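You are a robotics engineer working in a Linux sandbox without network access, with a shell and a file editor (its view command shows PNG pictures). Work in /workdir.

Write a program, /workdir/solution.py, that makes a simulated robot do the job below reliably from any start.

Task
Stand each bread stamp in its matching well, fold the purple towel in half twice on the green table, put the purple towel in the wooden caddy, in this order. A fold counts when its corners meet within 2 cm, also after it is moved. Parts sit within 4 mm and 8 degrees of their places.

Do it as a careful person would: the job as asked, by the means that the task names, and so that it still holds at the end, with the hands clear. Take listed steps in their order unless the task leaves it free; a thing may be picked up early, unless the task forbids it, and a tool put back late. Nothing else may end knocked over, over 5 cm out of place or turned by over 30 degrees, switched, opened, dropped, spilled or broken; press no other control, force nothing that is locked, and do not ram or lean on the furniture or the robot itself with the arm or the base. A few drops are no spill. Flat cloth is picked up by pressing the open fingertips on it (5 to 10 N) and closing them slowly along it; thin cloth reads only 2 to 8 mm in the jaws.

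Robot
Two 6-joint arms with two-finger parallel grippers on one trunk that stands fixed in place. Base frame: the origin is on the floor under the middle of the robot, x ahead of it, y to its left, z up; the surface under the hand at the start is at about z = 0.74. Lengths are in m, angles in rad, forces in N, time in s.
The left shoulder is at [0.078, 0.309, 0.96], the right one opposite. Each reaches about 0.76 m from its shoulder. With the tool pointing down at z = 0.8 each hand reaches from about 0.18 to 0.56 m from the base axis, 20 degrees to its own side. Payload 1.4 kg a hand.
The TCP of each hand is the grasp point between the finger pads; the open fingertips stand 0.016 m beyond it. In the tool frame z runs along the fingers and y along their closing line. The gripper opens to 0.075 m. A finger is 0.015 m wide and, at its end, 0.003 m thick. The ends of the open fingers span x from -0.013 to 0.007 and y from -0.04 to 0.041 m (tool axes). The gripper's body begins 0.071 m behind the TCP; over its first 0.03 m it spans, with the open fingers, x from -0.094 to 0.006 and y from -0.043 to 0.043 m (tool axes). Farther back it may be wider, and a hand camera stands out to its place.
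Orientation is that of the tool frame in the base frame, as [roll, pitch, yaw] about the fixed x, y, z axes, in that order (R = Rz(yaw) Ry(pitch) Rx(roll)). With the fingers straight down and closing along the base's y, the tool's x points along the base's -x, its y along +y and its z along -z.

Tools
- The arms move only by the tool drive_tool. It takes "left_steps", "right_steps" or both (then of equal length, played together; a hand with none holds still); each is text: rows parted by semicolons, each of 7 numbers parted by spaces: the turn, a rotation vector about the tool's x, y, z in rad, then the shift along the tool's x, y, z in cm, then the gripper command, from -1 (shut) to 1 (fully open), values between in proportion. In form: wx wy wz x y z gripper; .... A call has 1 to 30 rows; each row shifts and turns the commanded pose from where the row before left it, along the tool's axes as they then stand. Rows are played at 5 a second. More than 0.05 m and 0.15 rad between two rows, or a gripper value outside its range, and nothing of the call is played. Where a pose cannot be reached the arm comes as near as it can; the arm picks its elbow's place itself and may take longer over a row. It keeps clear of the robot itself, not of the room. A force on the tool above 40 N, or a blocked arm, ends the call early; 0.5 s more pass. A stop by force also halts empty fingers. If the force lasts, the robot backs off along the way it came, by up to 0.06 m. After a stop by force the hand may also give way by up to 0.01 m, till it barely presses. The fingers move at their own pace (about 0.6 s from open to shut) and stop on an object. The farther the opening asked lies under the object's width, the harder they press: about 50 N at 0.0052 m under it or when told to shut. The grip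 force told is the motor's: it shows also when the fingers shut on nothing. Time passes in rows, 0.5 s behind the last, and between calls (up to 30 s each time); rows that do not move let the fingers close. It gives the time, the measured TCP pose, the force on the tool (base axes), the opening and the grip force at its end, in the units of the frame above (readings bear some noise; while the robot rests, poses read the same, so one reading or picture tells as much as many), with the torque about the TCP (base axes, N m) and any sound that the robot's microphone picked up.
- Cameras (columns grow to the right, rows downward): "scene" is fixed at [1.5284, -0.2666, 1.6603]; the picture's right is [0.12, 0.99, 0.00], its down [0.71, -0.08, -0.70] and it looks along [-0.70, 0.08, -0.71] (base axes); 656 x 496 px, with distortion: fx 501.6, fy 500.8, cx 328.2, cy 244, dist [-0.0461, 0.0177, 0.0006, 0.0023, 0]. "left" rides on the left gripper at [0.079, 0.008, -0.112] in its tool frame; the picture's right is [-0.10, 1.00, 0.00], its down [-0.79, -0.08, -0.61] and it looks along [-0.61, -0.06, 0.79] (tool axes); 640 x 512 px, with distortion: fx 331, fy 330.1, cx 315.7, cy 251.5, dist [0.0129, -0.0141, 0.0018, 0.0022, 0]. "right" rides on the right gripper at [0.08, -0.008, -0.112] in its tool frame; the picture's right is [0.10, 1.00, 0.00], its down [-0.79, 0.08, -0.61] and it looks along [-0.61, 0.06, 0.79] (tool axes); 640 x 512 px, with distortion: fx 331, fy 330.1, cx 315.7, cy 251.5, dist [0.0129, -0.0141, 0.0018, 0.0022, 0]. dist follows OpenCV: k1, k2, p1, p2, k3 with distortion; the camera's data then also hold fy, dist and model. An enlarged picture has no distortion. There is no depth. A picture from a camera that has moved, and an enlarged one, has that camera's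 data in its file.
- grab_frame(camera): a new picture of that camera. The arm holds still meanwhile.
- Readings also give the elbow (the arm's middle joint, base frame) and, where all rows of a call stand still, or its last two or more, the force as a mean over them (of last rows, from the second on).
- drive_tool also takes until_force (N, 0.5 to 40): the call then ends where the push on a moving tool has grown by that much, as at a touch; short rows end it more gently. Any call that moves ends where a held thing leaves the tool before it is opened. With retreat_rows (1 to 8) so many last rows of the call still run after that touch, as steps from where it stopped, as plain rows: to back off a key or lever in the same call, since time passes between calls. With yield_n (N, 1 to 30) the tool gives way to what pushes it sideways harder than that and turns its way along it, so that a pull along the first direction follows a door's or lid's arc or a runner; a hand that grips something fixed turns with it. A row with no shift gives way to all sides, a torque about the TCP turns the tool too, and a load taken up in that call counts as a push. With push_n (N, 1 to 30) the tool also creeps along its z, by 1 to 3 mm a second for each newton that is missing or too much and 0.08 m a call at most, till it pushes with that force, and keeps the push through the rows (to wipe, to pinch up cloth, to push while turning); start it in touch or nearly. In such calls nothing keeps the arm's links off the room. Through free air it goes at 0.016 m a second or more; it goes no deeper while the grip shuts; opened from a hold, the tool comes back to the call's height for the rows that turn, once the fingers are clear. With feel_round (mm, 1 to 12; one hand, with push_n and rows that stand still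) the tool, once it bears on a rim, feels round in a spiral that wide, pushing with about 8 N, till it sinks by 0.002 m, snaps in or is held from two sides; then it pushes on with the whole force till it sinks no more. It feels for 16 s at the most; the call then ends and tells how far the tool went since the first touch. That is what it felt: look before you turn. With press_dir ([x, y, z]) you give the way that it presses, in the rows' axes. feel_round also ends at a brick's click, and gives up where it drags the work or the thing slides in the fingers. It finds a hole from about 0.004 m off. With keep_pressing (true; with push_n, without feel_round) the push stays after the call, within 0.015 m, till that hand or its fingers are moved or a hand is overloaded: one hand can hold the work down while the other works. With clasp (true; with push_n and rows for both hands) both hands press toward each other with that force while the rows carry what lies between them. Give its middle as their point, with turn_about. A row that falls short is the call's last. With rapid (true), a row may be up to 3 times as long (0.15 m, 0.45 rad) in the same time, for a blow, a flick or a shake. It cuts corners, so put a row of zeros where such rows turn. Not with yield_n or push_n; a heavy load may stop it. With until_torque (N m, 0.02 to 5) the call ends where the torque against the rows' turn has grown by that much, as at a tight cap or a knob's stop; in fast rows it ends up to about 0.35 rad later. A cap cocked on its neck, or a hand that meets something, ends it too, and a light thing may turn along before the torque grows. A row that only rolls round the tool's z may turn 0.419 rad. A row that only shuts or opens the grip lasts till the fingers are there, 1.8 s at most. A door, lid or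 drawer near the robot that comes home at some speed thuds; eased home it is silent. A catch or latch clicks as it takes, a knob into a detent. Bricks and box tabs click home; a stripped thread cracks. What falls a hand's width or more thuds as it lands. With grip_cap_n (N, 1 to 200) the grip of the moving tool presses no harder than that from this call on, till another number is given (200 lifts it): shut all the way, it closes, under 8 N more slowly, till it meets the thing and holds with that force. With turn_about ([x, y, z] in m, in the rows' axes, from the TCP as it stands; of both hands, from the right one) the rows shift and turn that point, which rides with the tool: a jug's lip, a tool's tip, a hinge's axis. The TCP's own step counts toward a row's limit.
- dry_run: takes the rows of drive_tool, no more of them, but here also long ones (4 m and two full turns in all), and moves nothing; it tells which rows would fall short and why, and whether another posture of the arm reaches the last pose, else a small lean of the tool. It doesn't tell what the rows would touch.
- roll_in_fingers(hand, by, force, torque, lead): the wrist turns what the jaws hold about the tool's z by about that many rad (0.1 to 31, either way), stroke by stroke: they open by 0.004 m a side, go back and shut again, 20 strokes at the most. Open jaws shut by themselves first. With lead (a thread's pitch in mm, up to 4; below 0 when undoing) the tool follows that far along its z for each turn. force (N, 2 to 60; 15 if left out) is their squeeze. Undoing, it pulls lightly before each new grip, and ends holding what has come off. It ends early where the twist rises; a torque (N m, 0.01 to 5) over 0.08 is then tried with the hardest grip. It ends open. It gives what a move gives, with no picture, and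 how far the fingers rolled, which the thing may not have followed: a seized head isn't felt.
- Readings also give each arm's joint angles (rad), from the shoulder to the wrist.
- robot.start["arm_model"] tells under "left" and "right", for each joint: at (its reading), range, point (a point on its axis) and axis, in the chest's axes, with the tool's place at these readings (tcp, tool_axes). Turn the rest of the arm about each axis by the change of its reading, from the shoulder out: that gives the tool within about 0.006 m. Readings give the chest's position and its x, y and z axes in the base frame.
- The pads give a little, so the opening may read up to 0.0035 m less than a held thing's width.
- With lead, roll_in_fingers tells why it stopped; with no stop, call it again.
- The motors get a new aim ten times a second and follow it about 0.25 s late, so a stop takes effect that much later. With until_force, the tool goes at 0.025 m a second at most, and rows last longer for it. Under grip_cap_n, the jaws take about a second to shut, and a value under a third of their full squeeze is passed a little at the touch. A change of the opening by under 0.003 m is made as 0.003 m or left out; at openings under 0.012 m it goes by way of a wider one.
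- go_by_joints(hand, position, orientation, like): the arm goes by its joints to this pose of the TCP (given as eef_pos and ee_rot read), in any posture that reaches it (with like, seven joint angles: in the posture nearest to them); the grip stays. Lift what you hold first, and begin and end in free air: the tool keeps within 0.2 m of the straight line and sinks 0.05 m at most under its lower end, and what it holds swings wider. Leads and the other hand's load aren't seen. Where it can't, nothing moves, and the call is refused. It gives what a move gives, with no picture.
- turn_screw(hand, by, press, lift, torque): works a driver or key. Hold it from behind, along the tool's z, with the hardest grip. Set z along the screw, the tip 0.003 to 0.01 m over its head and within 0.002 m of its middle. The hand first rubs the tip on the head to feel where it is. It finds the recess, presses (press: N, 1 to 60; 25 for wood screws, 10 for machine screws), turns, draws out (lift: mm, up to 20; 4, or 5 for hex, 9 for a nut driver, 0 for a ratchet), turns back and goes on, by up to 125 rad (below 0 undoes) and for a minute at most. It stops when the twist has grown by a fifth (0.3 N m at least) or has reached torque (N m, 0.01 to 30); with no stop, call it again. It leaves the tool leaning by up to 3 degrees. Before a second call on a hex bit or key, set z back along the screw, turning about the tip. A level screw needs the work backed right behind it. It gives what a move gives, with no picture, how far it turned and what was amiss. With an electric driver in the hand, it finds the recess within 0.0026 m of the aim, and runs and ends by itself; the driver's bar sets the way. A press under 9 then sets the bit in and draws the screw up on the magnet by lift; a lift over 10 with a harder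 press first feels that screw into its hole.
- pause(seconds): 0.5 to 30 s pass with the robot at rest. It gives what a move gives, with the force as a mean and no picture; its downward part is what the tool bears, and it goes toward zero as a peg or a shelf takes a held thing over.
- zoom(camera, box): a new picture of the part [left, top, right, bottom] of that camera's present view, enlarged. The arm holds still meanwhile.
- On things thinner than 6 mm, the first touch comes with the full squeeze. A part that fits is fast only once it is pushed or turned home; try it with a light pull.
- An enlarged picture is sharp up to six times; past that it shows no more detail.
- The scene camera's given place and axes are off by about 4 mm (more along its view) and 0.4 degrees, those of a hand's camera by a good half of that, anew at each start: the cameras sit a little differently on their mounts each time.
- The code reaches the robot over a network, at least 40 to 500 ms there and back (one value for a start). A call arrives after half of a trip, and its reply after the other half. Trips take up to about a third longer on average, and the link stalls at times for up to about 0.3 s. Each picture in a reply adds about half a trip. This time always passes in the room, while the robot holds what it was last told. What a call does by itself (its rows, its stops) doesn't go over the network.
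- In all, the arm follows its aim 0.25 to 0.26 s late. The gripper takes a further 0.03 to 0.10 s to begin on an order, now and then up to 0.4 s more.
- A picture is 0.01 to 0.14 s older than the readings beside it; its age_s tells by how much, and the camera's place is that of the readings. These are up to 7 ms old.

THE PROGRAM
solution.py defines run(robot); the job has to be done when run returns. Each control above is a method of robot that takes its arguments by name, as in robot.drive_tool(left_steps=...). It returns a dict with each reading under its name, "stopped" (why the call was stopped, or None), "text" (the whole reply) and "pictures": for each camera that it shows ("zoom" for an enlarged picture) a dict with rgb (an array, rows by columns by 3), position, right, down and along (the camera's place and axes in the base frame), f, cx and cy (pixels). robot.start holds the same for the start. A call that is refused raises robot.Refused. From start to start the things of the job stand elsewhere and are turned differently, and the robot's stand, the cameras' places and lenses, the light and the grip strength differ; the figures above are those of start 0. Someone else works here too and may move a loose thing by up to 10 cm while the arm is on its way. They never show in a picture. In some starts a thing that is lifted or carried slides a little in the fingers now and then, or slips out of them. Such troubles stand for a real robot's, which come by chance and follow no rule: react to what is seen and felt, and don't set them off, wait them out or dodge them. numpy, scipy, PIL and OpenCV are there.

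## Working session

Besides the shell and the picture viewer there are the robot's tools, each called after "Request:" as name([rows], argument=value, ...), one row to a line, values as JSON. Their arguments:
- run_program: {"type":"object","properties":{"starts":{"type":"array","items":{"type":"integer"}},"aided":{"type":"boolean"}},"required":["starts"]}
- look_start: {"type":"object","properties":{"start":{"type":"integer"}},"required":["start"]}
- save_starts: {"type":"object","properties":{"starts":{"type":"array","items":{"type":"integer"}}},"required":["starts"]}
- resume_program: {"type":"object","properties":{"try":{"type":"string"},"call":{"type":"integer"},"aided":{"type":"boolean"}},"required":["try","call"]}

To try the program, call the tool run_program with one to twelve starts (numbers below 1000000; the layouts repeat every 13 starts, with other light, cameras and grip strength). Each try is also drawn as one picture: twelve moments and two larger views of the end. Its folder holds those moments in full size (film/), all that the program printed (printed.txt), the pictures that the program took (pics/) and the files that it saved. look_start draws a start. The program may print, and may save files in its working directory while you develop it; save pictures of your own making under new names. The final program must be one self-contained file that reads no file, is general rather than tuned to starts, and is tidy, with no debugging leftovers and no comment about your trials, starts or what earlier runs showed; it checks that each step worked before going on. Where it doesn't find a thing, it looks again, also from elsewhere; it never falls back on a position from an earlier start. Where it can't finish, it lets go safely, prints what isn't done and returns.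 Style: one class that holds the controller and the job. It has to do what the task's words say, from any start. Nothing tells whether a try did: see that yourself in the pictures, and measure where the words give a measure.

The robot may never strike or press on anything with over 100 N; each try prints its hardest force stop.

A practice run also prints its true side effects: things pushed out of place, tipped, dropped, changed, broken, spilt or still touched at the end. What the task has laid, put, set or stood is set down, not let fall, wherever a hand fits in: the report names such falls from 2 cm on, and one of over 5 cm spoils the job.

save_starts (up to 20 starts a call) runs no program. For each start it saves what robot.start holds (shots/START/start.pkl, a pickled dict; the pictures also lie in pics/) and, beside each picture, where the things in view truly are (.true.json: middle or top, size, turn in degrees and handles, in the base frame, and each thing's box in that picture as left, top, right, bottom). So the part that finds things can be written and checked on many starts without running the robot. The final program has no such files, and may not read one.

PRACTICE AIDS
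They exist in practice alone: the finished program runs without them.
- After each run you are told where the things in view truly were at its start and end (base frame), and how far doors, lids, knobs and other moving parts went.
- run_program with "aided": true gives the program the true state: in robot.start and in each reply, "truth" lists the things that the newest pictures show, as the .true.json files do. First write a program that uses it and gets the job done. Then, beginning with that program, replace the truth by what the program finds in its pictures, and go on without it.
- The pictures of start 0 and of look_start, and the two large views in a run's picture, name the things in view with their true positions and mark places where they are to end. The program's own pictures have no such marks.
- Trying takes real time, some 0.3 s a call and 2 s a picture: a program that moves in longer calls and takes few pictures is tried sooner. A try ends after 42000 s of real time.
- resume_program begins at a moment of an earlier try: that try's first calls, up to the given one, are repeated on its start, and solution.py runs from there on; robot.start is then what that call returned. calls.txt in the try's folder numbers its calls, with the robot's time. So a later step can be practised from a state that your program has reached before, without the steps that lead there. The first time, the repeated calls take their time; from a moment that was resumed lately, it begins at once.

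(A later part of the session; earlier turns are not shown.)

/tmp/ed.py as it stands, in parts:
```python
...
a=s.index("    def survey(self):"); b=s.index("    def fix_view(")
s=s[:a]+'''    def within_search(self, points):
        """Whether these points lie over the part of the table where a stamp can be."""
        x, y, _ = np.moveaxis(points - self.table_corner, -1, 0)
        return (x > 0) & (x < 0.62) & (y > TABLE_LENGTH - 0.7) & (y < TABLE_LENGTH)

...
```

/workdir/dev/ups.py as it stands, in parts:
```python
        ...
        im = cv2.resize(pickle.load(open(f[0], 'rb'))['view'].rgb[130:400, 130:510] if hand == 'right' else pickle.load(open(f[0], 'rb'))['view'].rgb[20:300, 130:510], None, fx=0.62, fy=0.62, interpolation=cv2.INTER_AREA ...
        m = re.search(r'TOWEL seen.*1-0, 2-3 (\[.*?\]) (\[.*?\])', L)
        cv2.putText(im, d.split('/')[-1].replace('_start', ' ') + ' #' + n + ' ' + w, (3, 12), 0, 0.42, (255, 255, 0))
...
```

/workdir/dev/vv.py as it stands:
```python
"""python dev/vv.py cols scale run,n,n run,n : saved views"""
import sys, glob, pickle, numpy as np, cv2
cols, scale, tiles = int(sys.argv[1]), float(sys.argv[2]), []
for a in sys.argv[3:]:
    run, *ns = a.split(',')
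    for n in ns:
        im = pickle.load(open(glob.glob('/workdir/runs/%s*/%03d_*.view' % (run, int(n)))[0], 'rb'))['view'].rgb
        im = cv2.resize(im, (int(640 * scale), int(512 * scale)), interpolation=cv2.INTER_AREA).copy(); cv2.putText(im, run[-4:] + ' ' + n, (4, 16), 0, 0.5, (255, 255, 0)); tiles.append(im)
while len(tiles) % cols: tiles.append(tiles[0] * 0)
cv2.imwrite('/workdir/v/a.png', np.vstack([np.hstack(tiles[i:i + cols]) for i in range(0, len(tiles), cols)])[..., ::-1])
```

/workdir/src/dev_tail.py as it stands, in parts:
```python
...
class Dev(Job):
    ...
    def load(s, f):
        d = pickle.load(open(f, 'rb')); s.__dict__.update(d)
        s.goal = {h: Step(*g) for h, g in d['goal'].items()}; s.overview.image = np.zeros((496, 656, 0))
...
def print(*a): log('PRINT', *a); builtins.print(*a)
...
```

```bash
cd /workdir; for d in runs/188_* runs/186_* runs/185_* runs/183_*; do echo == $d; grep 'RES low 0\|RES shut\|^0\.[0-9]* #' $d/log.txt | sed 's/  */ /g' | cut -c1-200; done
```

```text
== runs/188_start1024
RES low 0.33 #58 r t 107.8 [ 0.4165 -0.5117 0.7493] err [ 1.1 -2.2 3.3] [-0.9 -0.4 -0.3] dq [ -0. -20. 18. -20. 6. 9.] F [-3.1, 3.9, 0.3] w 0.072 0.1
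RES shut #61 r t 111.8 [ 0.417 -0.5316 0.7619] err [1.7 3.5 7. ] [ 0.2 -0.1 -0.3] dq [ 6. -26. 26. -7. -7. 13.] F [-0.5, 1.0, 1.6] w 0.0026 52.3
RES low 0.27 #93 l t 170.9 [ 0.3333 -0.0888 0.7511] err [-2.5 -1.9 4.7] [-0.3 0.6 -0.4] dq [ 3. -17. 2. 16. -11. 3.] F [-1.9, 0.0, 4.8] w 0.072 0.3
RES shut #95 l t 174.2 [ 0.3152 -0.0912 0.7638] err [ 4.9 -4.3 8.6] [-1.1 -1.9 0.2] dq [ 0. -10. 1. -26. 21. -11.] F [0.4, -0.7, 0.8] w 0.004 44.4
== runs/188_start1036
RES low 0.33 #60 r t 126.8 [ 0.4025 -0.5129 0.748 ] err [ 2.1 -2.5 2. ] [-1.1 -0. 0.2] dq [ 4. -8. -3. -6. 13. 5.] F [-4.0, 5.0, 1.8] w 0.0719 0.1
RES shut #63 r t 131.7 [ 0.4017 -0.5344 0.7593] err [1.3 1.5 4.5] [ 0.2 0.4 -0.1] dq [ 4. -5. -8. 14. 0. 8.] F [-0.2, 2.0, 1.0] w 0.0026 35.5
RES low 0.27 #96 l t 201.7 [ 0.3378 -0.0902 0.7482] err [-1.4 -1.7 1.8] [ 0.1 0.6 -0.2] dq [ 1. -5. -9. 21. -8. 4.] F [-0.7, -0.8, 2.6] w 0.0716 0.1
RES shut #98 l t 206.1 [ 0.3192 -0.0961 0.7671] err [ 5.6 -7.5 11.9] [-1.3 -2.3 0.4] dq [ 3. -10. -13. -17. 31. -10.] F [-0.6, 0.1, 1.6] w 0.0041 35.7
== runs/188_start1037
RES low 0.33 #61 r t 120.5 [ 0.4106 -0.513 0.7476] err [ 1.6 -1.2 1.6] [-0.6 -0.5 0. ] dq [ 1. -9. 6. -11. 1. 1.] F [-1.0, 2.1, 0.4] w 0.0721 0.1
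RES shut #64 r t 124.5 [ 0.4096 -0.5351 0.7607] err [0.6 2.3 5.9] [ 0.8 0.1 -0.2] dq [ 1. -5. -7. 21. -10. 4.] F [1.8, -2.3, 2.8] w 0.0027 52.2
RES low 0.27 #96 l t 189.0 [ 0.3355 -0.0982 0.751 ] err [-2.2 -2.1 4.6] [-0.2 0.6 -0.2] dq [ 3. -14. -4. 22. -9. 6.] F [-1.6, 0.1, 4.5] w 0.0721 0.1
RES shut #98 l t 192.7 [ 0.3149 -0.1 0.762 ] err [ 2.8 -4. 6.8] [-0.7 -1.1 0.2] dq [ 2. -7. -7. -7. 14. -4.] F [-0.3, -1.5, 1.7] w 0.0041 50.1
== runs/188_start1038
RES low 0.27 #60 r t 110.0 [ 0.4101 -0.5141 0.7476] err [ 2.1 -2.6 1.2] [-1. -0.6 0. ] dq [ 1. -11. 7. -17. 5. 3.] F [-0.6, 2.3, 0.0] w 0.0716 0.2
RES shut #63 r t 114.0 [ 0.4095 -0.5353 0.76 ] err [1.4 1.7 4.8] [ 0.6 -0.1 -0.4] dq [ 1. -6. -2. 10. -10. 6.] F [-0.7, 1.2, 1.6] w 0.0027 36.4
RES low 0.27 #95 l t 173.3 [ 0.3385 -0.1021 0.7507] err [-3.6 -1.5 4.3] [-0.1 0.9 -0.3] dq [ 4. -16. -2. 27. -13. 9.] F [-3.0, 2.2, 4.4] w 0.0721 0.8
RES shut #97 l t 177.0 [ 0.3186 -0.1032 0.7627] err [ 2.1 -2.6 7.5] [ 0.1 -1.3 0.1] dq [ 5. -8. -10. 8. 23. -8.] F [-1.0, 0.6, 2.4] w 0.0041 37.1
== runs/188_start1040
RES low 0.65 #59 r t 125.5 [ 0.3528 -0.615 0.7441] err [2.3 0.1 0.5] [-0.4 0.2 -0.2] dq [ 6. -9. 10. -18. 4. 16.] F [-2.5, 7.1, 1.6] w 0.0722 0.1
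RES shut #62 r t 129.8 [ 0.3526 -0.6285 0.7417] err [ 2.1 12.1 -10.7] [ 3. 1.1 -0.7] dq [ 12. 20. 24. -15. -13. 32.] F [1.4, 0.4, -0.4] w 0.0464 37.5
RES low 0.65 #76 r t 154.5 [ 0.354 -0.6132 0.7436] err [1.3 2. 0.1] [-0.6 0.3 -0.2] dq [ 7. -21. 36. -37. 7. 19.] F [-1.8, 4.2, 0.9] w 0.0722 0.0
RES shut #79 r t 158.9 [ 0.3542 -0.626 0.7408] err [ 1.6 14.7 -11.6] [ 3.4 1.2 -1. ] dq [ 12. 12. 47. -27. -16. 40.] F [1.2, 0.4, 0.5] w 0.0491 37.1
RES low 0.63 #100 r t 196.4 [ 0.348 -0.6149 0.7457] err [ 0.3 -0.3 2. ] [-0.9 0.1 -0.1] dq [ 2. -23. 30. -29. 7. 11.] F [-2.4, 7.8, 2.7] w 0.0718 0.1
RES shut #103 r t 200.7 [ 0.3503 -0.6407 0.7601] err [ 2.6 -0.5 7.6] [-0.9 -0.8 -0.4] dq [ 2. -43. 50. -37. -7. 11.] F [-0.7, 3.1, 1.9] w 0.0023 50.0
RES low 0.27 #147 l t 295.0 [ 0.2917 -0.1816 0.7476] err [-3.1 -2.6 5.1] [-0.3 0.8 -0.2] dq [ 3. -9. -10. 19. -14. 6.] F [-1.2, -0.1, 1.5] w 0.0722 0.6
RES shut #149 l t 299.0 [ 0.2706 -0.1819 0.7624] err [ 2.6 -2.9 4.6] [-0.2 -1.5 -0. ] dq [ 4. -1. -10. -1. 24. -6.] F [-0.5, 1.3, 1.3] w 0.0039 39.3
== runs/188_start1053
RES low 0.65 #59 r t 113.1 [ 0.3532 -0.6143 0.7452] err [ 0.2 -0.1 1.7] [-0.5 0. -0.2] dq [ 1. -16. 20. -18. 3. 9.] F [-2.4, 7.0, 0.9] w 0.0717 0.6
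RES shut #62 r t 116.9 [ 0.3551 -0.6401 0.7628] err [ 2.2 -0.3 10.5] [-0.3 -0.7 -0.2] dq [ 1. -31. 20. -2. -9. 3.] F [-0.6, 2.3, 1.2] w 0.0025 50.1
RES low 0.27 #106 l t 200.7 [ 0.2922 -0.1875 0.7486] err [-2.7 -2.1 6. ] [-0.3 0.7 -0.1] dq [ 2. -12. -8. 20. -12. 7.] F [-0.3, -5.1, 0.0] w 0.072 0.5
RES shut #108 l t 204.2 [ 0.2716 -0.1897 0.7671] err [ 3.5 -4.3 9.3] [-1. -1.2 -0. ] dq [ 1. -14. -4. -6. 15. -6.] F [-0.1, 0.6, 2.2] w 0.0039 50.4
== runs/186_start1036
0.33000000000000007 #211 r t 437.7 [ 0.3999 -0.5144 0.7507] err [ 0.8 -3.5 4.7] [-0.8 -0.1 -0.1] dq [ -2. -14. -1. 0. 8. 4.] F [1.7, -2.3, -0.8] w 0.0719 0.1
0.27 #243 l t 509.6 [ 0.3377 -0.0869 0.7466] err [-2.1 -0.1 0.2] [-0.1 0.3 0. ] dq [ 3. -4. 3. 3. -3. 6.] F [-0.8, 2.5, 0.9] w 0.0719 0.1
== runs/186_start1037
0.33000000000000007 #175 r t 330.0 [ 0.4139 -0.5132 0.7484] err [ 3. -0.8 2.4] [-0.3 -0. 0.2] dq [ 5. 3. -19. 11. 4. 2.] F [-5.3, 6.3, 2.6] w 0.0721 0.0
0.27 #206 l t 397.1 [ 0.3359 -0.0971 0.7497] err [-1.5 -2.4 3.3] [-0.2 0.7 -0.1] dq [ 1. -9. -10. 25. -11. 8.] F [-0.8, 1.3, 3.3] w 0.0721 0.8
== runs/186_start1038
== runs/186_start1039
0.3900000000000001 #157 r t 280.2 [ 0.3579 -0.5627 0.7478] err [-0.9 0.1 2.2] [-0.2 0.1 0. ] dq [ -1. -11. 10. -2. 3. -0.] F [-3.4, 7.2, 1.8] w 0.0745 0.2
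0.27 #188 l t 342.7 [ 0.2876 -0.1481 0.7503] err [-5.4 -1. 4.8] [-0.1 0.6 -0.3] dq [ 8. -16. 4. 18. -7. 8.] F [-2.8, -0.2, 3.0] w 0.0716 0.5
== runs/186_start1040
0.6300000000000003 #169 r t 333.3 [ 0.3507 -0.6134 0.7437] err [ 1.4 1.2 -0. ] [-0.4 0.3 -0.1] dq [ 6. -11. 18. -20. 5. 14.] F [-2.1, 6.3, 0.8] w 0.0718 0.3
0.6500000000000004 #183 r t 360.6 [ 0.3522 -0.6131 0.7443] err [1.4 1.8 0.8] [-0.5 0.4 0.1] dq [ 7. -16. 23. -21. 8. 13.] F [-2.2, 6.4, 2.3] w 0.0722 0.1
0.6300000000000003 #204 r t 400.9 [ 0.3456 -0.6158 0.7471] err [ 0.1 -1. 3.4] [-1. -0.1 -0.1] dq [ 1. -26. 29. -25. 6. 6.] F [-2.0, 5.6, 0.8] w 0.0722 0.1
0.27 #247 l t 497.0 [ 0.2927 -0.1857 0.7472] err [-3. -2.9 4.7] [-0.2 0.4 0.1] dq [ 5. -4. -16. 21. -4. 9.] F [-0.1, -2.6, -0.2] w 0.0722 0.8
== runs/186_start1041
0.27 #171 r t 299.9 [ 0.3582 -0.5126 0.7465] err [ 0.6 -0.7 0.2] [-0.4 0.1 0. ] dq [ 2. -3. 1. -6. 5. 5.] F [-2.3, 3.7, 1.3] w 0.0719 0.1
0.27 #202 l t 364.5 [ 0.287 -0.0989 0.752 ] err [-2.2 -1. 6.6] [-0.3 0.7 -0. ] dq [ 1. -22. -1. 26. -11. 9.] F [-1.9, -0.4, 2.7] w 0.0719 0.5
== runs/185_start1030
0.27 #146 r t 237.3 [ 0.4127 -0.4623 0.7484] err [ 2.3 -0.7 2.1] [-0.5 0.1 -0.2] dq [ 4. -5. -4. -2. 6. 11.] F [2.0, -1.9, -0.8] w 0.072 0.1
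0.27 #178 l t 301.6 [ 0.3318 -0.0387 0.7509] err [-1.8 -0.2 4.6] [-0.3 0.7 0.3] dq [ 0. -20. 0. 26. -8. 14.] F [-2.4, 1.7, 4.2] w 0.072 0.5
== runs/185_start1031
0.27 #137 r t 255.7 [ 0.3523 -0.5125 0.7467] err [-0.1 -1.6 0.3] [-0.9 -0.4 -0.3] dq [ -2. -16. 21. -25. 4. 6.] F [-2.0, 3.4, 1.7] w 0.0719 0.1
0.27 #168 l t 324.4 [ 0.2916 -0.09 0.7442] err [ 0.5 0. -1.2] [-0.1 0.5 0.2] dq [-4. 3. -5. 6. -8. 5.] F [-2.0, 4.1, 2.5] w 0.0719 0.0
== runs/185_start1032
0.27 #192 r t 359.5 [ 0.4125 -0.4611 0.747 ] err [ 2.6 -1.5 0.7] [-0.9 -0.4 -0.2] dq [ 3. -9. 6. -18. 6. 10.] F [-4.1, 4.2, 0.9] w 0.0716 0.0
0.27 #223 l t 426.4 [ 0.3343 -0.0425 0.7457] err [-1.2 -0.2 -0.7] [-0.1 0.6 0.2] dq [ 0. -1. -4. 12. -6. 10.] F [0.2, 0.7, 1.1] w 0.072 0.2
== runs/185_start1033
0.4500000000000002 #156 r t 264.4 [ 0.3588 -0.5637 0.7456] err [ 0.1 -0.4 0.4] [-0.3 0. -0.1] dq [ 0. -5. 6. -7. 2. 4.] F [-2.0, 5.5, 0.6] w 0.0718 0.2
0.27 #187 l t 325.3 [ 0.2861 -0.1554 0.7485] err [-3. -1.5 3.9] [-0.5 0.9 -0.3] dq [ 1. -15. 5. 7. -17. 5.] F [-0.7, -1.5, 1.0] w 0.072 0.4
== runs/185_start1034
0.27 #175 r t 347.9 [ 0.3564 -0.5129 0.7478] err [2.2 0.1 1.4] [-0.5 0.1 -0.1] dq [ 6. -8. 3. -8. 3. 12.] F [-3.9, 6.2, 2.1] w 0.0716 0.0
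0.27 #218 l t 444.3 [ 0.2879 -0.0829 0.7477] err [-1.8 -1.4 3.1] [-0.4 0.8 0. ] dq [ 0. -12. -3. 16. -13. 8.] F [-2.0, 1.6, 2.4] w 0.072 0.2
== runs/185_start1035
0.27 #147 r t 251.1 [ 0.359 -0.5125 0.7469] err [ 1.1 -1.6 0.5] [-0.6 -0.3 0.1] dq [ 1. -6. 3. -9. 4. 0.] F [-2.6, 5.2, 1.7] w 0.0719 0.1
0.27 #178 l t 316.5 [ 0.2903 -0.0852 0.7471] err [-3.1 -4.4 3.4] [-0.5 1.3 -0.1] dq [ 2. -8. -15. 26. -21. 11.] F [1.4, -0.4, -1.0] w 0.0717 0.3
== runs/183_start1019
0.27 #171 r t 286.6 [ 0.4105 -0.4608 0.7487] err [ 1.8 -0.4 2.3] [-0.8 -0.1 0.3] dq [ 5. -10. 2. -4. 9. 3.] F [-4.3, 3.7, 1.8] w 0.0721 0.0
0.27 #202 l t 349.8 [ 0.3328 -0.0398 0.7526] err [-1.3 -0.6 6.2] [-0.3 0.9 0. ] dq [ -2. -26. -0. 31. -14. 9.] F [-2.9, 2.3, 2.9] w 0.0721 0.5
== runs/183_start1020
0.4500000000000002 #172 r t 309.0 [ 0.3556 -0.5635 0.745 ] err [ 1.1 -0.1 -0.2] [-0.4 -0. 0.3] dq [ 4. -1. -1. -4. 4. 0.] F [-2.3, 7.3, 1.5] w 0.0718 0.1
0.27 #226 l t 423.6 [ 0.2875 -0.1441 0.7474] err [-0.4 -0.1 3. ] [-0.2 0.5 0.1] dq [ -2. -10. 0. 10. -9. 5.] F [0.1, -0.7, 1.3] w 0.0718 0.4
== runs/183_start1024
0.33000000000000007 #202 r t 346.6 [ 0.4117 -0.5133 0.7483] err [-1.2 -2.1 2.3] [-0.5 0.2 0.1] dq [-2. -7. -0. 5. 10. -3.] F [-3.2, 5.3, 1.9] w 0.072 0.1
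0.27 #233 l t 409.0 [ 0.3343 -0.0889 0.7524] err [-1.6 -1. 6. ] [-0.4 0.8 -0. ] dq [ -0. -21. 1. 23. -13. 9.] F [-0.6, -2.4, 1.5] w 0.0717 0.1
== runs/183_start1026
0.3900000000000001 #161 r t 299.1 [ 0.3584 -0.5628 0.7462] err [3. 1.7 0.6] [-0.4 -0.1 0.2] dq [ 9. -9. 11. -15. 0. 8.] F [-4.6, 6.4, 2.2] w 0.0716 0.1
0.27 #192 l t 363.0 [ 0.2887 -0.1418 0.7457] err [-1.2 -0.4 0.7] [0.3 0.5 0.1] dq [ 1. 1. -12. 21. -5. 6.] F [-1.8, 5.8, 2.4] w 0.0719 0.0
== runs/183_start1027
0.6500000000000004 #163 r t 306.1 [ 0.3563 -0.6137 0.7462] err [1.2 0.3 2.7] [-0.8 0.3 -0.1] dq [ 5. -23. 26. -25. 9. 15.] F [1.1, -6.3, -1.4] w 0.0719 0.2
0.27 #194 l t 373.2 [ 0.2929 -0.1872 0.7502] err [-3.5 -2.1 7.6] [-0.5 0.6 -0. ] dq [ 4. -18. -2. 17. -11. 9.] F [0.1, -6.8, 0.2] w 0.0719 0.2
== runs/183_start1029
0.27 #161 r t 334.5 [ 0.3578 -0.5142 0.7486] err [ 1.5 -1.1 2.2] [-0.7 -0.1 0. ] dq [ 3. -11. 5. -9. 5. 6.] F [-1.8, 3.1, -0.4] w 0.0718 0.0
0.27 #193 l t 409.5 [ 0.2866 -0.0949 0.7465] err [-0.5 -1.1 1.7] [-0.1 0.5 0.2] dq [ -0. -3. -10. 17. -5. 7.] F [-1.2, 1.5, 2.1] w 0.072 0.1
```

```bash
cd /workdir/dev; python vv.py 3 0.8 188_start1040,60,63,64,101,104,105
```

```text
(no output)
```

View /workdir/v/a.png

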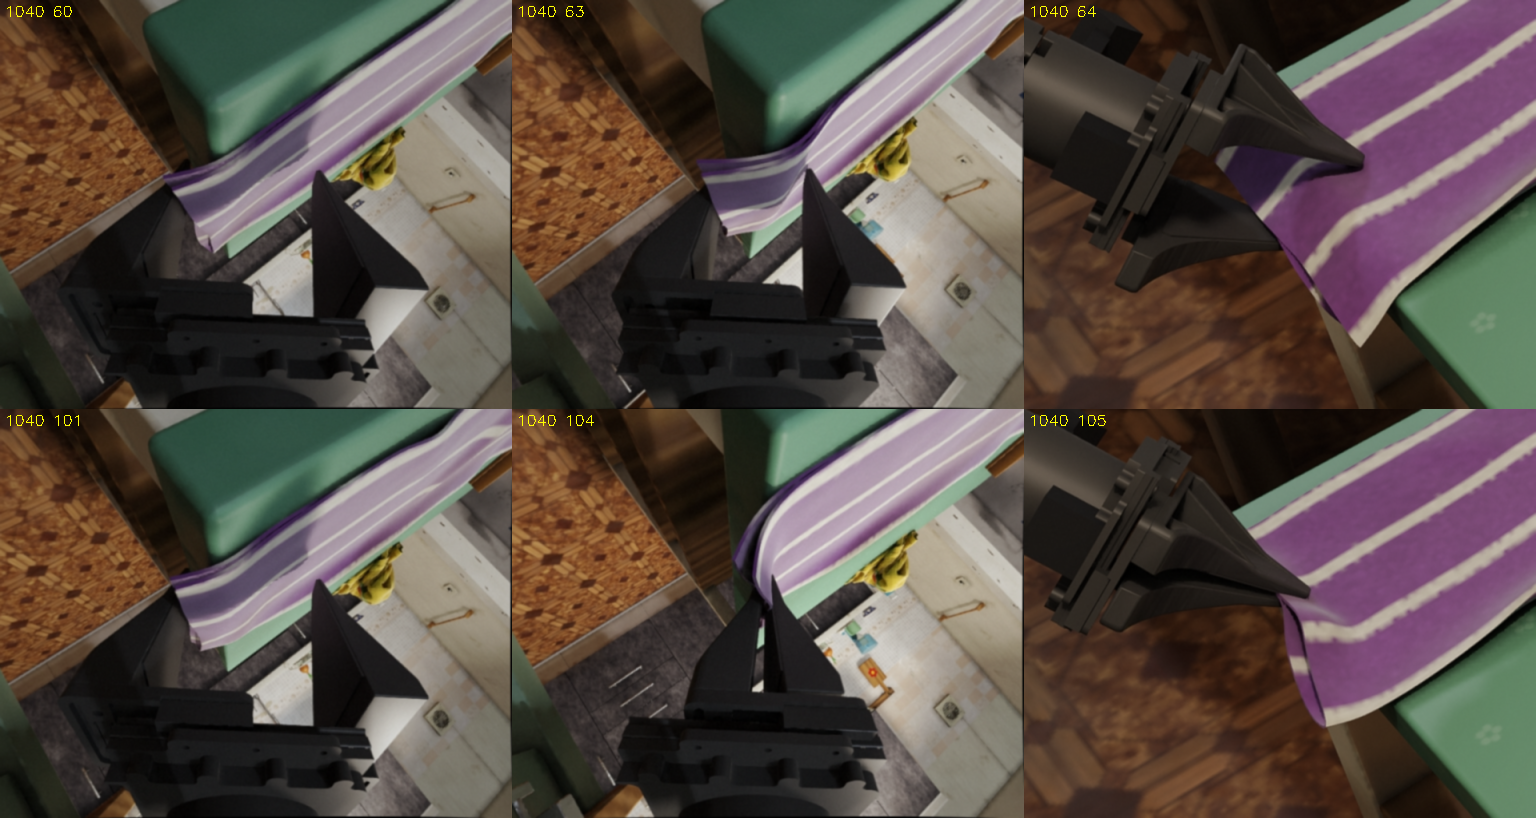

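```bash
cd /workdir; for d in runs/188_*; do echo == $d; grep 'TOWEL\|RES B\|bite\|jut\|short' $d/log.txt | grep -v flat | sed 's/  */ /g; s/\[\[0.*\]\] 1-0/1-0/; s/ top.*//' | awk '{k=$0; sub(/#[0-9]+/,"",k); if (k!=p) print; p=k}' | tail -13 | cut -c1-170; done
```

```text
== runs/188_start1024
 note #52 length 0.465 breadth 0.1542 angle -0.0037 short 0.0012 aside 0.0021
 note #66 bite 0.0163 aside 0.0738 tail [ 0.3443 -0.0842 0.74 ] drawn -0.003 w 0.0026
RES B #67 [10 0 1] [4 0 3] [ 8 -37 47] [ 6 -40 49] tip [ 73. -54. 45.]
TOWEL seen #71 at [ 0.353 -0.084 0.741] loop,closed,up [ 0 -5 6] [-3 -2 2] [-1 -6 2] max 8
TOWEL seen #78 at [ 0.371 -0.162 0.741] loop,closed,up [ 2 -6 6] [-2 -4 3] [ 0 -7 2] max 9
 note #81 length 0.2294 breadth 0.1617 angle -0.1969 short 0.0556 aside 0.0345
TOWEL seen #88 at [ 0.311 -0.136 0.741] loop,closed,up [ 1 -6 6] [-2 -3 3] [-1 -6 2] max 9
 note #90 length 0.2301 breadth 0.1605 angle -0.0186 short 0.0001 aside 0.0041
TOWEL RES over #98 at [0.552 0.075 1.017] loop,closed,up [ 3 -17 13] [ 1 -12 11] [-3 -9 2] max 21
TOWEL RES low #100 at [0.416 0.14 0.835] loop,closed,up [ 8 -9 9] [ 6 -8 7] [ 6 -10 3] max 15
TOWEL RES down #102 at [0.372 0.083 0.768] loop,closed,up [ 6 -9 14] [ 4 -6 13] [ 0 -6 5] max 18
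TOWEL seen #105 at [0.368 0.08 0.749] loop,closed,up [ 2 -8 6] [-1 -3 3] [-4 -4 2] max 10
 note #105 length 0.2251 breadth 0.1586 miss [ 0.0067 -0.003 0. ] angle -0.0439 jut [-0.0154 -0.0088]
== runs/188_start1036
 note #54 length 0.465 breadth 0.1567 angle -0.0036 short 0.003 aside 0.0047
 note #68 bite 0.0145 aside 0.0733 tail [ 0.3379 -0.0813 0.74 ] drawn -0.003 w 0.0026
RES B #69 [11 2 1] [6 3 3] [ 13 -33 40] [ 10 -34 43] tip [ 74. -53. 44.]
TOWEL seen #73 at [ 0.346 -0.081 0.741] loop,closed,up [ 2 -2 5] [1 2 3] [-1 -5 2] max 7
TOWEL seen #80 at [ 0.361 -0.164 0.741] loop,closed,up [ 3 -2 5] [2 2 3] [-1 -5 2] max 7
 note #83 length 0.2309 breadth 0.1622 angle -0.0798 short 0.0504 aside 0.0277
TOWEL seen #91 at [ 0.312 -0.14 0.741] loop,closed,up [ 2 -2 5] [1 2 3] [-1 -5 2] max 7
 note #93 length 0.2312 breadth 0.1617 angle -0.0171 short 0.0002 aside 0.0028
TOWEL RES over #101 at [0.634 0.067 1.026] loop,closed,up [ 5 -5 14] [ 7 -5 10] [ 1 -9 6] max 16
TOWEL RES low #103 at [0.492 0.138 0.842] loop,closed,up [ 7 -3 12] [ 9 -2 8] [ 6 -8 4] max 14
TOWEL RES down #105 at [0.457 0.08 0.787] loop,closed,up [ 1 -1 9] [2 0 5] [ 0 -7 2] max 9
TOWEL seen #108 at [0.441 0.078 0.749] loop,closed,up [ 2 -1 5] [0 4 3] [-2 -3 2] max 7
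 note #108 length 0.2273 breadth 0.1608 miss [-0.0026 -0.0042 0. ] angle 0.0043 jut [-0.0213 -0.0109]
== runs/188_start1037
 note #55 length 0.465 breadth 0.1587 angle -0.0018 short 0.0014 aside 0.0013
 note #69 bite 0.0161 aside 0.0727 tail [ 0.343 -0.0867 0.74 ] drawn -0.003 w 0.0024
RES B #70 [8 2 1] [3 2 4] [ 11 -32 41] [ 6 -37 48] tip [ 73. -54. 47.]
TOWEL seen #74 at [ 0.35 -0.085 0.741] loop,closed,up [-1 -2 6] [-2 2 2] [ 0 -5 2] max 7
TOWEL seen #81 at [ 0.365 -0.157 0.741] loop,closed,up [ 0 -3 6] [-2 1 2] [ 0 -5 2] max 7
 note #84 length 0.2396 breadth 0.1667 angle 0.0243 short 0.0502 aside 0.0074
TOWEL seen #91 at [ 0.318 -0.152 0.741] loop,closed,up [ 0 -3 6] [-2 1 2] [ 0 -5 2] max 7
 note #93 length 0.2337 breadth 0.1649 angle -0.028 short -0.0009 aside 0.0053
TOWEL RES over #101 at [0.604 0.061 1.019] loop,closed,up [ 10 -19 18] [ 9 -15 15] [ 1 -8 -1] max 28
TOWEL RES low #103 at [0.46 0.133 0.829] loop,closed,up [ 17 -11 14] [17 -8 12] [10 -8 -2] max 25
TOWEL RES down #105 at [0.422 0.074 0.763] loop,closed,up [10 -9 20] [ 9 -5 17] [ 1 -5 3] max 24
TOWEL seen #108 at [0.419 0.072 0.749] loop,closed,up [ 6 -9 6] [ 3 -3 3] [ 1 -5 1] max 12
 note #108 length 0.236 breadth 0.1668 miss [0. 0.0003 0. ] angle -0.0027 jut [-0.0197 -0.0119]
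== runs/188_start1038
 note #54 length 0.465 breadth 0.1559 angle 0.0031 short 0.0015 aside 0.0034
 note #68 bite 0.016 aside 0.0735 tail [ 0.3485 -0.083 0.74 ] drawn -0.005 w 0.0026
RES B #69 [13 -2 1] [ 6 -3 3] [ 11 -33 43] [ 7 -36 45] tip [ 73. -53. 46.]
TOWEL seen #73 at [ 0.359 -0.085 0.741] loop,closed,up [ 0 -7 6] [-3 -3 2] [ 0 -8 1] max 9
TOWEL seen #80 at [ 0.362 -0.151 0.741] loop,closed,up [ 2 -6 6] [-2 -3 2] [ 1 -7 1] max 9
 note #83 length 0.2401 breadth 0.1673 angle 0.0757 short 0.051 aside 0.0039
TOWEL seen #90 at [ 0.32 -0.15 0.741] loop,closed,up [ 1 -6 6] [-2 -3 2] [ 1 -7 1] max 9
 note #92 length 0.2376 breadth 0.1643 angle -0.0264 short -0.0001 aside 0.0068
TOWEL RES over #100 at [0.611 0.062 1.027] loop,closed,up [ 3 -10 15] [ 1 -7 14] [-3 -6 1] max 18
TOWEL RES low #102 at [0.469 0.134 0.833] loop,closed,up [ 8 -6 15] [ 6 -5 14] [ 3 -7 1] max 18
TOWEL RES down #104 at [0.42 0.084 0.768] loop,closed,up [ 11 -12 17] [ 10 -11 16] [ 6 -12 4] max 24
TOWEL seen #107 at [0.41 0.089 0.749] loop,closed,up [ 11 -15 5] [ 5 -10 2] [ 4 -12 1] max 19
 note #107 length 0.2351 breadth 0.1553 miss [ 0.0012 -0.0021 0. ] angle 0.0677 jut [-0.0143 -0.0084]
== runs/188_start1040
RES B #109 [10 6 1] [3 3 3] [ 13 -31 55] [ 9 -33 55] tip [ 76. -54. 46.]
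TOWEL seen #113 at [ 0.302 -0.195 0.741] loop,closed,up [-9 -4 5] [-11 -1 0] [ 2 -7 1] max 15
TOWEL seen #120 at [ 0.321 -0.246 0.741] loop,closed,up [-8 -4 5] [-11 0 0] [ 2 -6 2] max 15
 note #123 length 0.2335 breadth 0.1622 angle -0.1658 short 0.0491 aside 0.03
TOWEL seen #130 at [ 0.271 -0.222 0.741] loop,closed,up [-8 -4 5] [-11 0 0] [ 3 -7 2] max 16
 note #132 length 0.2334 breadth 0.1609 angle -0.0418 short 0.0057 aside 0.0052
TOWEL seen #142 at [ 0.267 -0.223 0.741] loop,closed,up [-8 -4 5] [-11 1 0] [ 3 -6 2] max 16
 note #144 length 0.2323 breadth 0.1612 angle -0.0436 short 0.0012 aside 0.0068
TOWEL RES over #152 at [ 0.574 -0.027 1.033] loop,closed,up [-9 2 20] [-8 5 13] [-2 -5 4] max 22
TOWEL RES low #154 at [0.436 0.048 0.841] loop,closed,up [-7 -4 19] [-9 -1 13] [ 2 -6 3] max 21
TOWEL RES down #156 at [ 0.386 -0.003 0.777] loop,closed,up [-8 -4 20] [-8 0 14] [ 2 -8 4] max 22
TOWEL seen #159 at [ 0.375 -0.004 0.749] loop,closed,up [-8 -8 5] [-10 -3 2] [ 0 -7 1] max 12
 note #159 length 0.2329 breadth 0.1619 miss [0.0064 0.0006 0. ] angle -0.0446 jut [-0.0117 -0.0093]
== runs/188_start1053
RES B #68 [ 9 -6 1] [ 2 -7 3] [ 12 -39 50] [ 9 -41 55] tip [ 74. -54. 45.]
TOWEL seen #72 at [ 0.302 -0.193 0.741] loop,closed,up [-1 -2 6] [-2 1 3] [ 2 -7 2] max 9
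TOWEL seen #79 at [ 0.318 -0.252 0.741] loop,closed,up [ 0 -2 6] [-2 1 3] [ 2 -6 2] max 9
 note #82 length 0.2299 breadth 0.1627 angle -0.1752 short 0.0487 aside 0.0258
TOWEL seen #89 at [ 0.27 -0.233 0.741] loop,closed,up [ 0 -2 6] [-2 1 3] [ 2 -6 2] max 8
 note #91 length 0.2313 breadth 0.1615 angle -0.0221 short 0.0064 aside 0.0024
TOWEL seen #101 at [ 0.265 -0.235 0.741] loop,closed,up [ 0 -2 6] [-2 1 3] [ 2 -6 2] max 8
 note #103 length 0.231 breadth 0.1618 angle -0.0271 short 0.0022 aside 0.0047
TOWEL RES over #111 at [ 0.567 -0.035 1.024] loop,closed,up [ 0 -2 19] [ 0 1 15] [-1 -6 4] max 19
TOWEL RES low #113 at [0.429 0.039 0.832] loop,closed,up [ 1 -2 18] [-1 1 14] [ 0 -5 1] max 18
TOWEL RES down #115 at [ 0.376 -0.009 0.768] loop,closed,up [ 6 -6 22] [ 5 -4 18] [ 4 -9 4] max 24
TOWEL seen #118 at [ 0.369 -0.01 0.749] loop,closed,up [ 4 -8 6] [ 1 -4 2] [ 3 -7 1] max 11
 note #118 length 0.2251 breadth 0.1585 miss [-0.0003 0.0026 0. ] angle -0.0383 jut [-0.0221 -0.0099]
```

```bash
cd /workdir; ls runs/188_start1038/*.view | tail -14 | xargs -n1 basename | tr '\n' ' '; python - <<'E'
import json
t=json.load(open('/workdir/shots/0/pics/000_scene.true.json')) if False else None
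import glob
f=glob.glob('/workdir/shots/0/**/*scene*.true.json',recursive=True)[0]
for x in (json.load(open(f)) if isinstance(json.load(open(f)),list) else json.load(open(f))['things']):
    if 'table' in x['name']: print(x)
E
```

```text
068_right.view 069_scene.view 073_scene.view 074_scene.view 080_scene.view 081_scene.view 083_left.view 090_scene.view 092_left.view 093_scene.view 100_scene.view 102_scene.view 104_scene.view 107_scene.view {'name': 'green table', 'top': [0.67, -0.03, 0.74], 'size': [1.18, 0.78], 'yaw': 90.0}
```

```bash
cd /workdir; for d in runs/187_* runs/188_*; do echo $d $(grep 'TOWEL seen' $d/log.txt | head -1 | sed 's/.*1-0, 2-3//; s/top.*//') ; grep 'stripes\|up \[' $d/log.txt | sed 's/  */ /g; s/ lean.*//' | cut -c1-150; done
```

```text
runs/187_start1017
 note #30 across 0.0063 along -0.0132 stripes [-0.1025 -0.0505 -0.0002 0.0513 0.1025]
 note #31 across -0.0065 along 0.0013 stripes [-0.1072 -0.056 -0.0062 0.0438 0.0938]
runs/187_start1024
 note #30 across 0.0007 along -0.0088 stripes [-0.1058 -0.0537 -0.0032 0.0475 0.0978]
 note #31 across -0.0063 along 0.0017 stripes [-0.106 -0.0557 -0.006 0.043 0.0933]
runs/187_start1031
 note #30 across 0.0061 along -0.0118 stripes [-0.1035 -0.0507 0.0003 0.0518 0.1028]
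 note #31 across -0.0193 along 0.0025 stripes [-0.117 -0.0667 -0.0172 0.0315 0.0815 0.1295]
runs/187_start1036
 note #30 across 0.0066 along -0.0145 stripes [-0.1052 -0.0522 -0.0007 0.0513 0.102 ]
 note #31 across -0.0183 along 0.0041 stripes [-0.1162 -0.066 -0.0167 0.0323 0.0823 0.1303]
runs/187_start1038
 note #30 across 0.008 along -0.0123 stripes [-0.1022 -0.0492 0.002 0.0533 0.104 ]
 note #31 across -0.0121 along 0.0046 stripes [-0.1112 -0.061 -0.011 0.0383 0.0883 0.133 ]
runs/187_start1039
 note #30 across 0.0044 along -0.0127 stripes [-0.106 -0.0532 -0.0017 0.05 0.101 ]
 note #31 across -0.0066 along 0.004 stripes [-0.1032 -0.0527 -0.0032 0.0458 0.095 ]
runs/188_start1024 [-7 1 2] [3 1 2]
 note #30 across 0.002 along -0.0087 stripes [-0.1067 -0.0542 -0.0032 0.0475 0.0985]
 note #31 across -0.0054 along 0.0005 stripes [-0.1055 -0.0552 -0.0055 0.044 0.0943]
 note #36 up [-0.088 -0.0375 -0.003 0.0275 0.0768 0.126 ] w 0.0019
 note #37 up [-0.084 -0.0345 0.0248 0.0743 0.123 ] w 0.0019
TOWEL seen #71 at [ 0.353 -0.084 0.741] loop,closed,up [ 0 -5 6] [-3 -2 2] [-1 -6 2] max 8 top 0.769 open 0.27
TOWEL seen #72 at [ 0.353 -0.084 0.741] loop,closed,up [ 0 -5 6] [-3 -2 2] [-1 -6 2] max 8 top 0.769 open 0.27
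TOWEL seen #78 at [ 0.371 -0.162 0.741] loop,closed,up [ 2 -6 6] [-2 -4 3] [ 0 -7 2] max 9 top 0.768 open 0.27
TOWEL seen #79 at [ 0.371 -0.162 0.741] loop,closed,up [ 2 -6 6] [-2 -4 3] [ 0 -7 2] max 9 top 0.768 open 0.27
TOWEL seen #88 at [ 0.311 -0.136 0.741] loop,closed,up [ 1 -6 6] [-2 -3 3] [-1 -6 2] max 9 top 0.768 open 0.27
TOWEL RES over #98 at [0.552 0.075 1.017] loop,closed,up [ 3 -17 13] [ 1 -12 11] [-3 -9 2] max 21 top 1.04 open 0.09
TOWEL RES low #100 at [0.416 0.14 0.835] loop,closed,up [ 8 -9 9] [ 6 -8 7] [ 6 -10 3] max 15 top 0.852 open 0.19
TOWEL RES down #102 at [0.372 0.083 0.768] loop,closed,up [ 6 -9 14] [ 4 -6 13] [ 0 -6 5] max 18 top 0.791 open 0.25
TOWEL seen #105 at [0.368 0.08 0.749] loop,closed,up [ 2 -8 6] [-1 -3 3] [-4 -4 2] max 10 top 0.774 open 0.26
runs/188_start1036 [-5 1 2] [2 3 2]
 note #30 across 0.006 along -0.0155 stripes [-0.106 -0.0527 -0.0012 0.0505 0.1015]
 note #31 across -0.0174 along 0.0043 stripes [-0.1162 -0.0655 -0.0162 0.0333 0.0833 0.1303]
 note #38 up [-0.084 -0.0327 -0.003 0.0275 0.078 0.1273] w 0.002
 note #39 up [-0.1285 -0.0825 -0.0342 0.0008 0.0208 0.0695 0.118 ] w 0.002
TOWEL seen #73 at [ 0.346 -0.081 0.741] loop,closed,up [ 2 -2 5] [1 2 3] [-1 -5 2] max 7 top 0.762 open 0.27
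TOWEL seen #74 at [ 0.346 -0.081 0.741] loop,closed,up [ 2 -2 5] [1 2 3] [-1 -5 2] max 7 top 0.762 open 0.27
TOWEL seen #80 at [ 0.361 -0.164 0.741] loop,closed,up [ 3 -2 5] [2 2 3] [-1 -5 2] max 7 top 0.762 open 0.27
TOWEL seen #81 at [ 0.361 -0.164 0.741] loop,closed,up [ 3 -2 5] [2 2 3] [-1 -5 2] max 7 top 0.762 open 0.27
TOWEL seen #91 at [ 0.312 -0.14 0.741] loop,closed,up [ 2 -2 5] [1 2 3] [-1 -5 2] max 7 top 0.762 open 0.26
TOWEL RES over #101 at [0.634 0.067 1.026] loop,closed,up [ 5 -5 14] [ 7 -5 10] [ 1 -9 6] max 16 top 1.041 open 0.09
TOWEL RES low #103 at [0.492 0.138 0.842] loop,closed,up [ 7 -3 12] [ 9 -2 8] [ 6 -8 4] max 14 top 0.855 open 0.19
TOWEL RES down #105 at [0.457 0.08 0.787] loop,closed,up [ 1 -1 9] [2 0 5] [ 0 -7 2] max 9 top 0.797 open 0.25
TOWEL seen #108 at [0.441 0.078 0.749] loop,closed,up [ 2 -1 5] [0 4 3] [-2 -3 2] max 7 top 0.77 open 0.27
runs/188_start1037 [-5 0 3] [3 1 2]
 note #30 across -0.0057 along -0.018 stripes [-0.1147 -0.0627 -0.0115 0.0398 0.0905]
 note #31 across -0.0053 along 0.0088 stripes [-0.1065 -0.0562 -0.006 0.0438 0.0938]
 note #38 up [-0.0875 -0.0362 0.0003 0.0273 0.0778 0.1268] w 0.0017
 note #39 up [-0.0847 -0.035 0.0245 0.0745 0.123 ] w 0.002
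TOWEL seen #74 at [ 0.35 -0.085 0.741] loop,closed,up [-1 -2 6] [-2 2 2] [ 0 -5 2] max 7 top 0.768 open 0.27
TOWEL seen #75 at [ 0.35 -0.085 0.741] loop,closed,up [-1 -2 6] [-2 2 2] [ 0 -5 2] max 7 top 0.768 open 0.27
TOWEL seen #81 at [ 0.365 -0.157 0.741] loop,closed,up [ 0 -3 6] [-2 1 2] [ 0 -5 2] max 7 top 0.768 open 0.27
TOWEL seen #82 at [ 0.365 -0.157 0.741] loop,closed,up [ 0 -3 6] [-2 1 2] [ 0 -5 2] max 7 top 0.768 open 0.27
TOWEL seen #91 at [ 0.318 -0.152 0.741] loop,closed,up [ 0 -3 6] [-2 1 2] [ 0 -5 2] max 7 top 0.767 open 0.27
TOWEL RES over #101 at [0.604 0.061 1.019] loop,closed,up [ 10 -19 18] [ 9 -15 15] [ 1 -8 -1] max 28 top 1.05 open 0.11
TOWEL RES low #103 at [0.46 0.133 0.829] loop,closed,up [ 17 -11 14] [17 -8 12] [10 -8 -2] max 25 top 0.858 open 0.2
TOWEL RES down #105 at [0.422 0.074 0.763] loop,closed,up [10 -9 20] [ 9 -5 17] [ 1 -5 3] max 24 top 0.797 open 0.25
TOWEL seen #108 at [0.419 0.072 0.749] loop,closed,up [ 6 -9 6] [ 3 -3 3] [ 1 -5 1] max 12 top 0.774 open 0.26
runs/188_start1038 [-8 0 2] [3 1 2]
 note #30 across 0.0057 along -0.0109 stripes [-0.1027 -0.05 0.001 0.052 0.1028]
 note #31 across -0.0146 along 0.0048 stripes [-0.1122 -0.062 -0.0125 0.0368 0.086 0.1318]
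 note #37 up [-0.0882 -0.0365 -0.0025 0.0273 0.077 0.1265] w 0.002
 note #38 up [-0.0827 -0.0337 0.0023 0.0225 0.0715 0.1203] w 0.002
TOWEL seen #73 at [ 0.359 -0.085 0.741] loop,closed,up [ 0 -7 6] [-3 -3 2] [ 0 -8 1] max 9 top 0.767 open 0.27
TOWEL seen #74 at [ 0.359 -0.085 0.741] loop,closed,up [ 0 -7 6] [-3 -3 2] [ 0 -8 1] max 9 top 0.767 open 0.27
TOWEL seen #80 at [ 0.362 -0.151 0.741] loop,closed,up [ 2 -6 6] [-2 -3 2] [ 1 -7 1] max 9 top 0.766 open 0.27
TOWEL seen #81 at [ 0.362 -0.151 0.741] loop,closed,up [ 2 -6 6] [-2 -3 2] [ 1 -7 1] max 9 top 0.766 open 0.27
TOWEL seen #90 at [ 0.32 -0.15 0.741] loop,closed,up [ 1 -6 6] [-2 -3 2] [ 1 -7 1] max 9 top 0.766 open 0.27
TOWEL RES over #100 at [0.611 0.062 1.027] loop,closed,up [ 3 -10 15] [ 1 -7 14] [-3 -6 1] max 18 top 1.051 open 0.1
TOWEL RES low #102 at [0.469 0.134 0.833] loop,closed,up [ 8 -6 15] [ 6 -5 14] [ 3 -7 1] max 18 top 0.857 open 0.18
TOWEL RES down #104 at [0.42 0.084 0.768] loop,closed,up [ 11 -12 17] [ 10 -11 16] [ 6 -12 4] max 24 top 0.796 open 0.24
TOWEL seen #107 at [0.41 0.089 0.749] loop,closed,up [ 11 -15 5] [ 5 -10 2] [ 4 -12 1] max 19 top 0.776 open 0.26
runs/188_start1040 [-7 -3 2] [3 2 2]
 note #30 across 0.0075 along -0.0119 stripes [-0.1002 -0.048 0.0035 0.054 0.1043]
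 note #31 across -0.008 along 0.0099 stripes [-0.0607 -0.0097 0.0415 0.0913]
 note #36 up [-0.0872 -0.0362 0.0008 0.0283 0.0778 0.1268] w 0.002
 note #37 up [-0.0885 -0.037 0.0015 0.025 0.075 0.1238] w 0.002
TOWEL seen #113 at [ 0.302 -0.195 0.741] loop,closed,up [-9 -4 5] [-11 -1 0] [ 2 -7 1] max 15 top 0.764 open 0.27
TOWEL seen #114 at [ 0.302 -0.195 0.741] loop,closed,up [-9 -4 5] [-11 -1 0] [ 2 -7 1] max 15 top 0.764 open 0.27
TOWEL seen #120 at [ 0.321 -0.246 0.741] loop,closed,up [-8 -4 5] [-11 0 0] [ 2 -6 2] max 15 top 0.764 open 0.27
TOWEL seen #121 at [ 0.321 -0.246 0.741] loop,closed,up [-8 -4 5] [-11 0 0] [ 2 -6 2] max 15 top 0.764 open 0.27
TOWEL seen #130 at [ 0.271 -0.222 0.741] loop,closed,up [-8 -4 5] [-11 0 0] [ 3 -7 2] max 16 top 0.764 open 0.27
TOWEL seen #142 at [ 0.267 -0.223 0.741] loop,closed,up [-8 -4 5] [-11 1 0] [ 3 -6 2] max 16 top 0.764 open 0.27
TOWEL RES over #152 at [ 0.574 -0.027 1.033] loop,closed,up [-9 2 20] [-8 5 13] [-2 -5 4] max 22 top 1.053 open 0.1
TOWEL RES low #154 at [0.436 0.048 0.841] loop,closed,up [-7 -4 19] [-9 -1 13] [ 2 -6 3] max 21 top 0.86 open 0.19
TOWEL RES down #156 at [ 0.386 -0.003 0.777] loop,closed,up [-8 -4 20] [-8 0 14] [ 2 -8 4] max 22 top 0.797 open 0.26
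TOWEL seen #159 at [ 0.375 -0.004 0.749] loop,closed,up [-8 -8 5] [-10 -3 2] [ 0 -7 1] max 12 top 0.772 open 0.27
runs/188_start1053 [-7 -1 2] [3 1 2]
 note #30 across 0.0091 along -0.0105 stripes [-0.0977 -0.046 0.0048 0.0555 0.1058]
 note #31 across -0.0045 along 0.0096 stripes [-0.0567 -0.006 0.044 0.0948]
 note #36 up [-0.0852 -0.0342 -0.0025 0.0263 0.0758 0.1258] w 0.002
 note #37 up [-0.0857 -0.035 0.0013 0.0243 0.0743 0.1233] w 0.002
TOWEL seen #72 at [ 0.302 -0.193 0.741] loop,closed,up [-1 -2 6] [-2 1 3] [ 2 -7 2] max 9 top 0.768 open 0.27
TOWEL seen #73 at [ 0.302 -0.193 0.741] loop,closed,up [-1 -2 6] [-2 1 3] [ 2 -7 2] max 9 top 0.768 open 0.27
TOWEL seen #79 at [ 0.318 -0.252 0.741] loop,closed,up [ 0 -2 6] [-2 1 3] [ 2 -6 2] max 9 top 0.767 open 0.27
TOWEL seen #80 at [ 0.318 -0.252 0.741] loop,closed,up [ 0 -2 6] [-2 1 3] [ 2 -6 2] max 9 top 0.767 open 0.27
TOWEL seen #89 at [ 0.27 -0.233 0.741] loop,closed,up [ 0 -2 6] [-2 1 3] [ 2 -6 2] max 8 top 0.767 open 0.27
TOWEL seen #101 at [ 0.265 -0.235 0.741] loop,closed,up [ 0 -2 6] [-2 1 3] [ 2 -6 2] max 8 top 0.767 open 0.27
TOWEL RES over #111 at [ 0.567 -0.035 1.024] loop,closed,up [ 0 -2 19] [ 0 1 15] [-1 -6 4] max 19 top 1.048 open 0.09
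TOWEL RES low #113 at [0.429 0.039 0.832] loop,closed,up [ 1 -2 18] [-1 1 14] [ 0 -5 1] max 18 top 0.856 open 0.19
TOWEL RES down #115 at [ 0.376 -0.009 0.768] loop,closed,up [ 6 -6 22] [ 5 -4 18] [ 4 -9 4] max 24 top 0.796 open 0.25
TOWEL seen #118 at [ 0.369 -0.01 0.749] loop,closed,up [ 4 -8 6] [ 1 -4 2] [ 3 -7 1] max 11 top 0.773 open 0.26
```

```bash
cd /workdir/dev; python vv.py 4 0.6 188_start1038,93,100,102,104 188_start1036,94,101,103,105 188_start1037,94,101,103,105; python - <<'E'
import cv2
print(cv2.imread('/workdir/v/a.png').shape)
E
```

```text
(921, 1536, 3)
```

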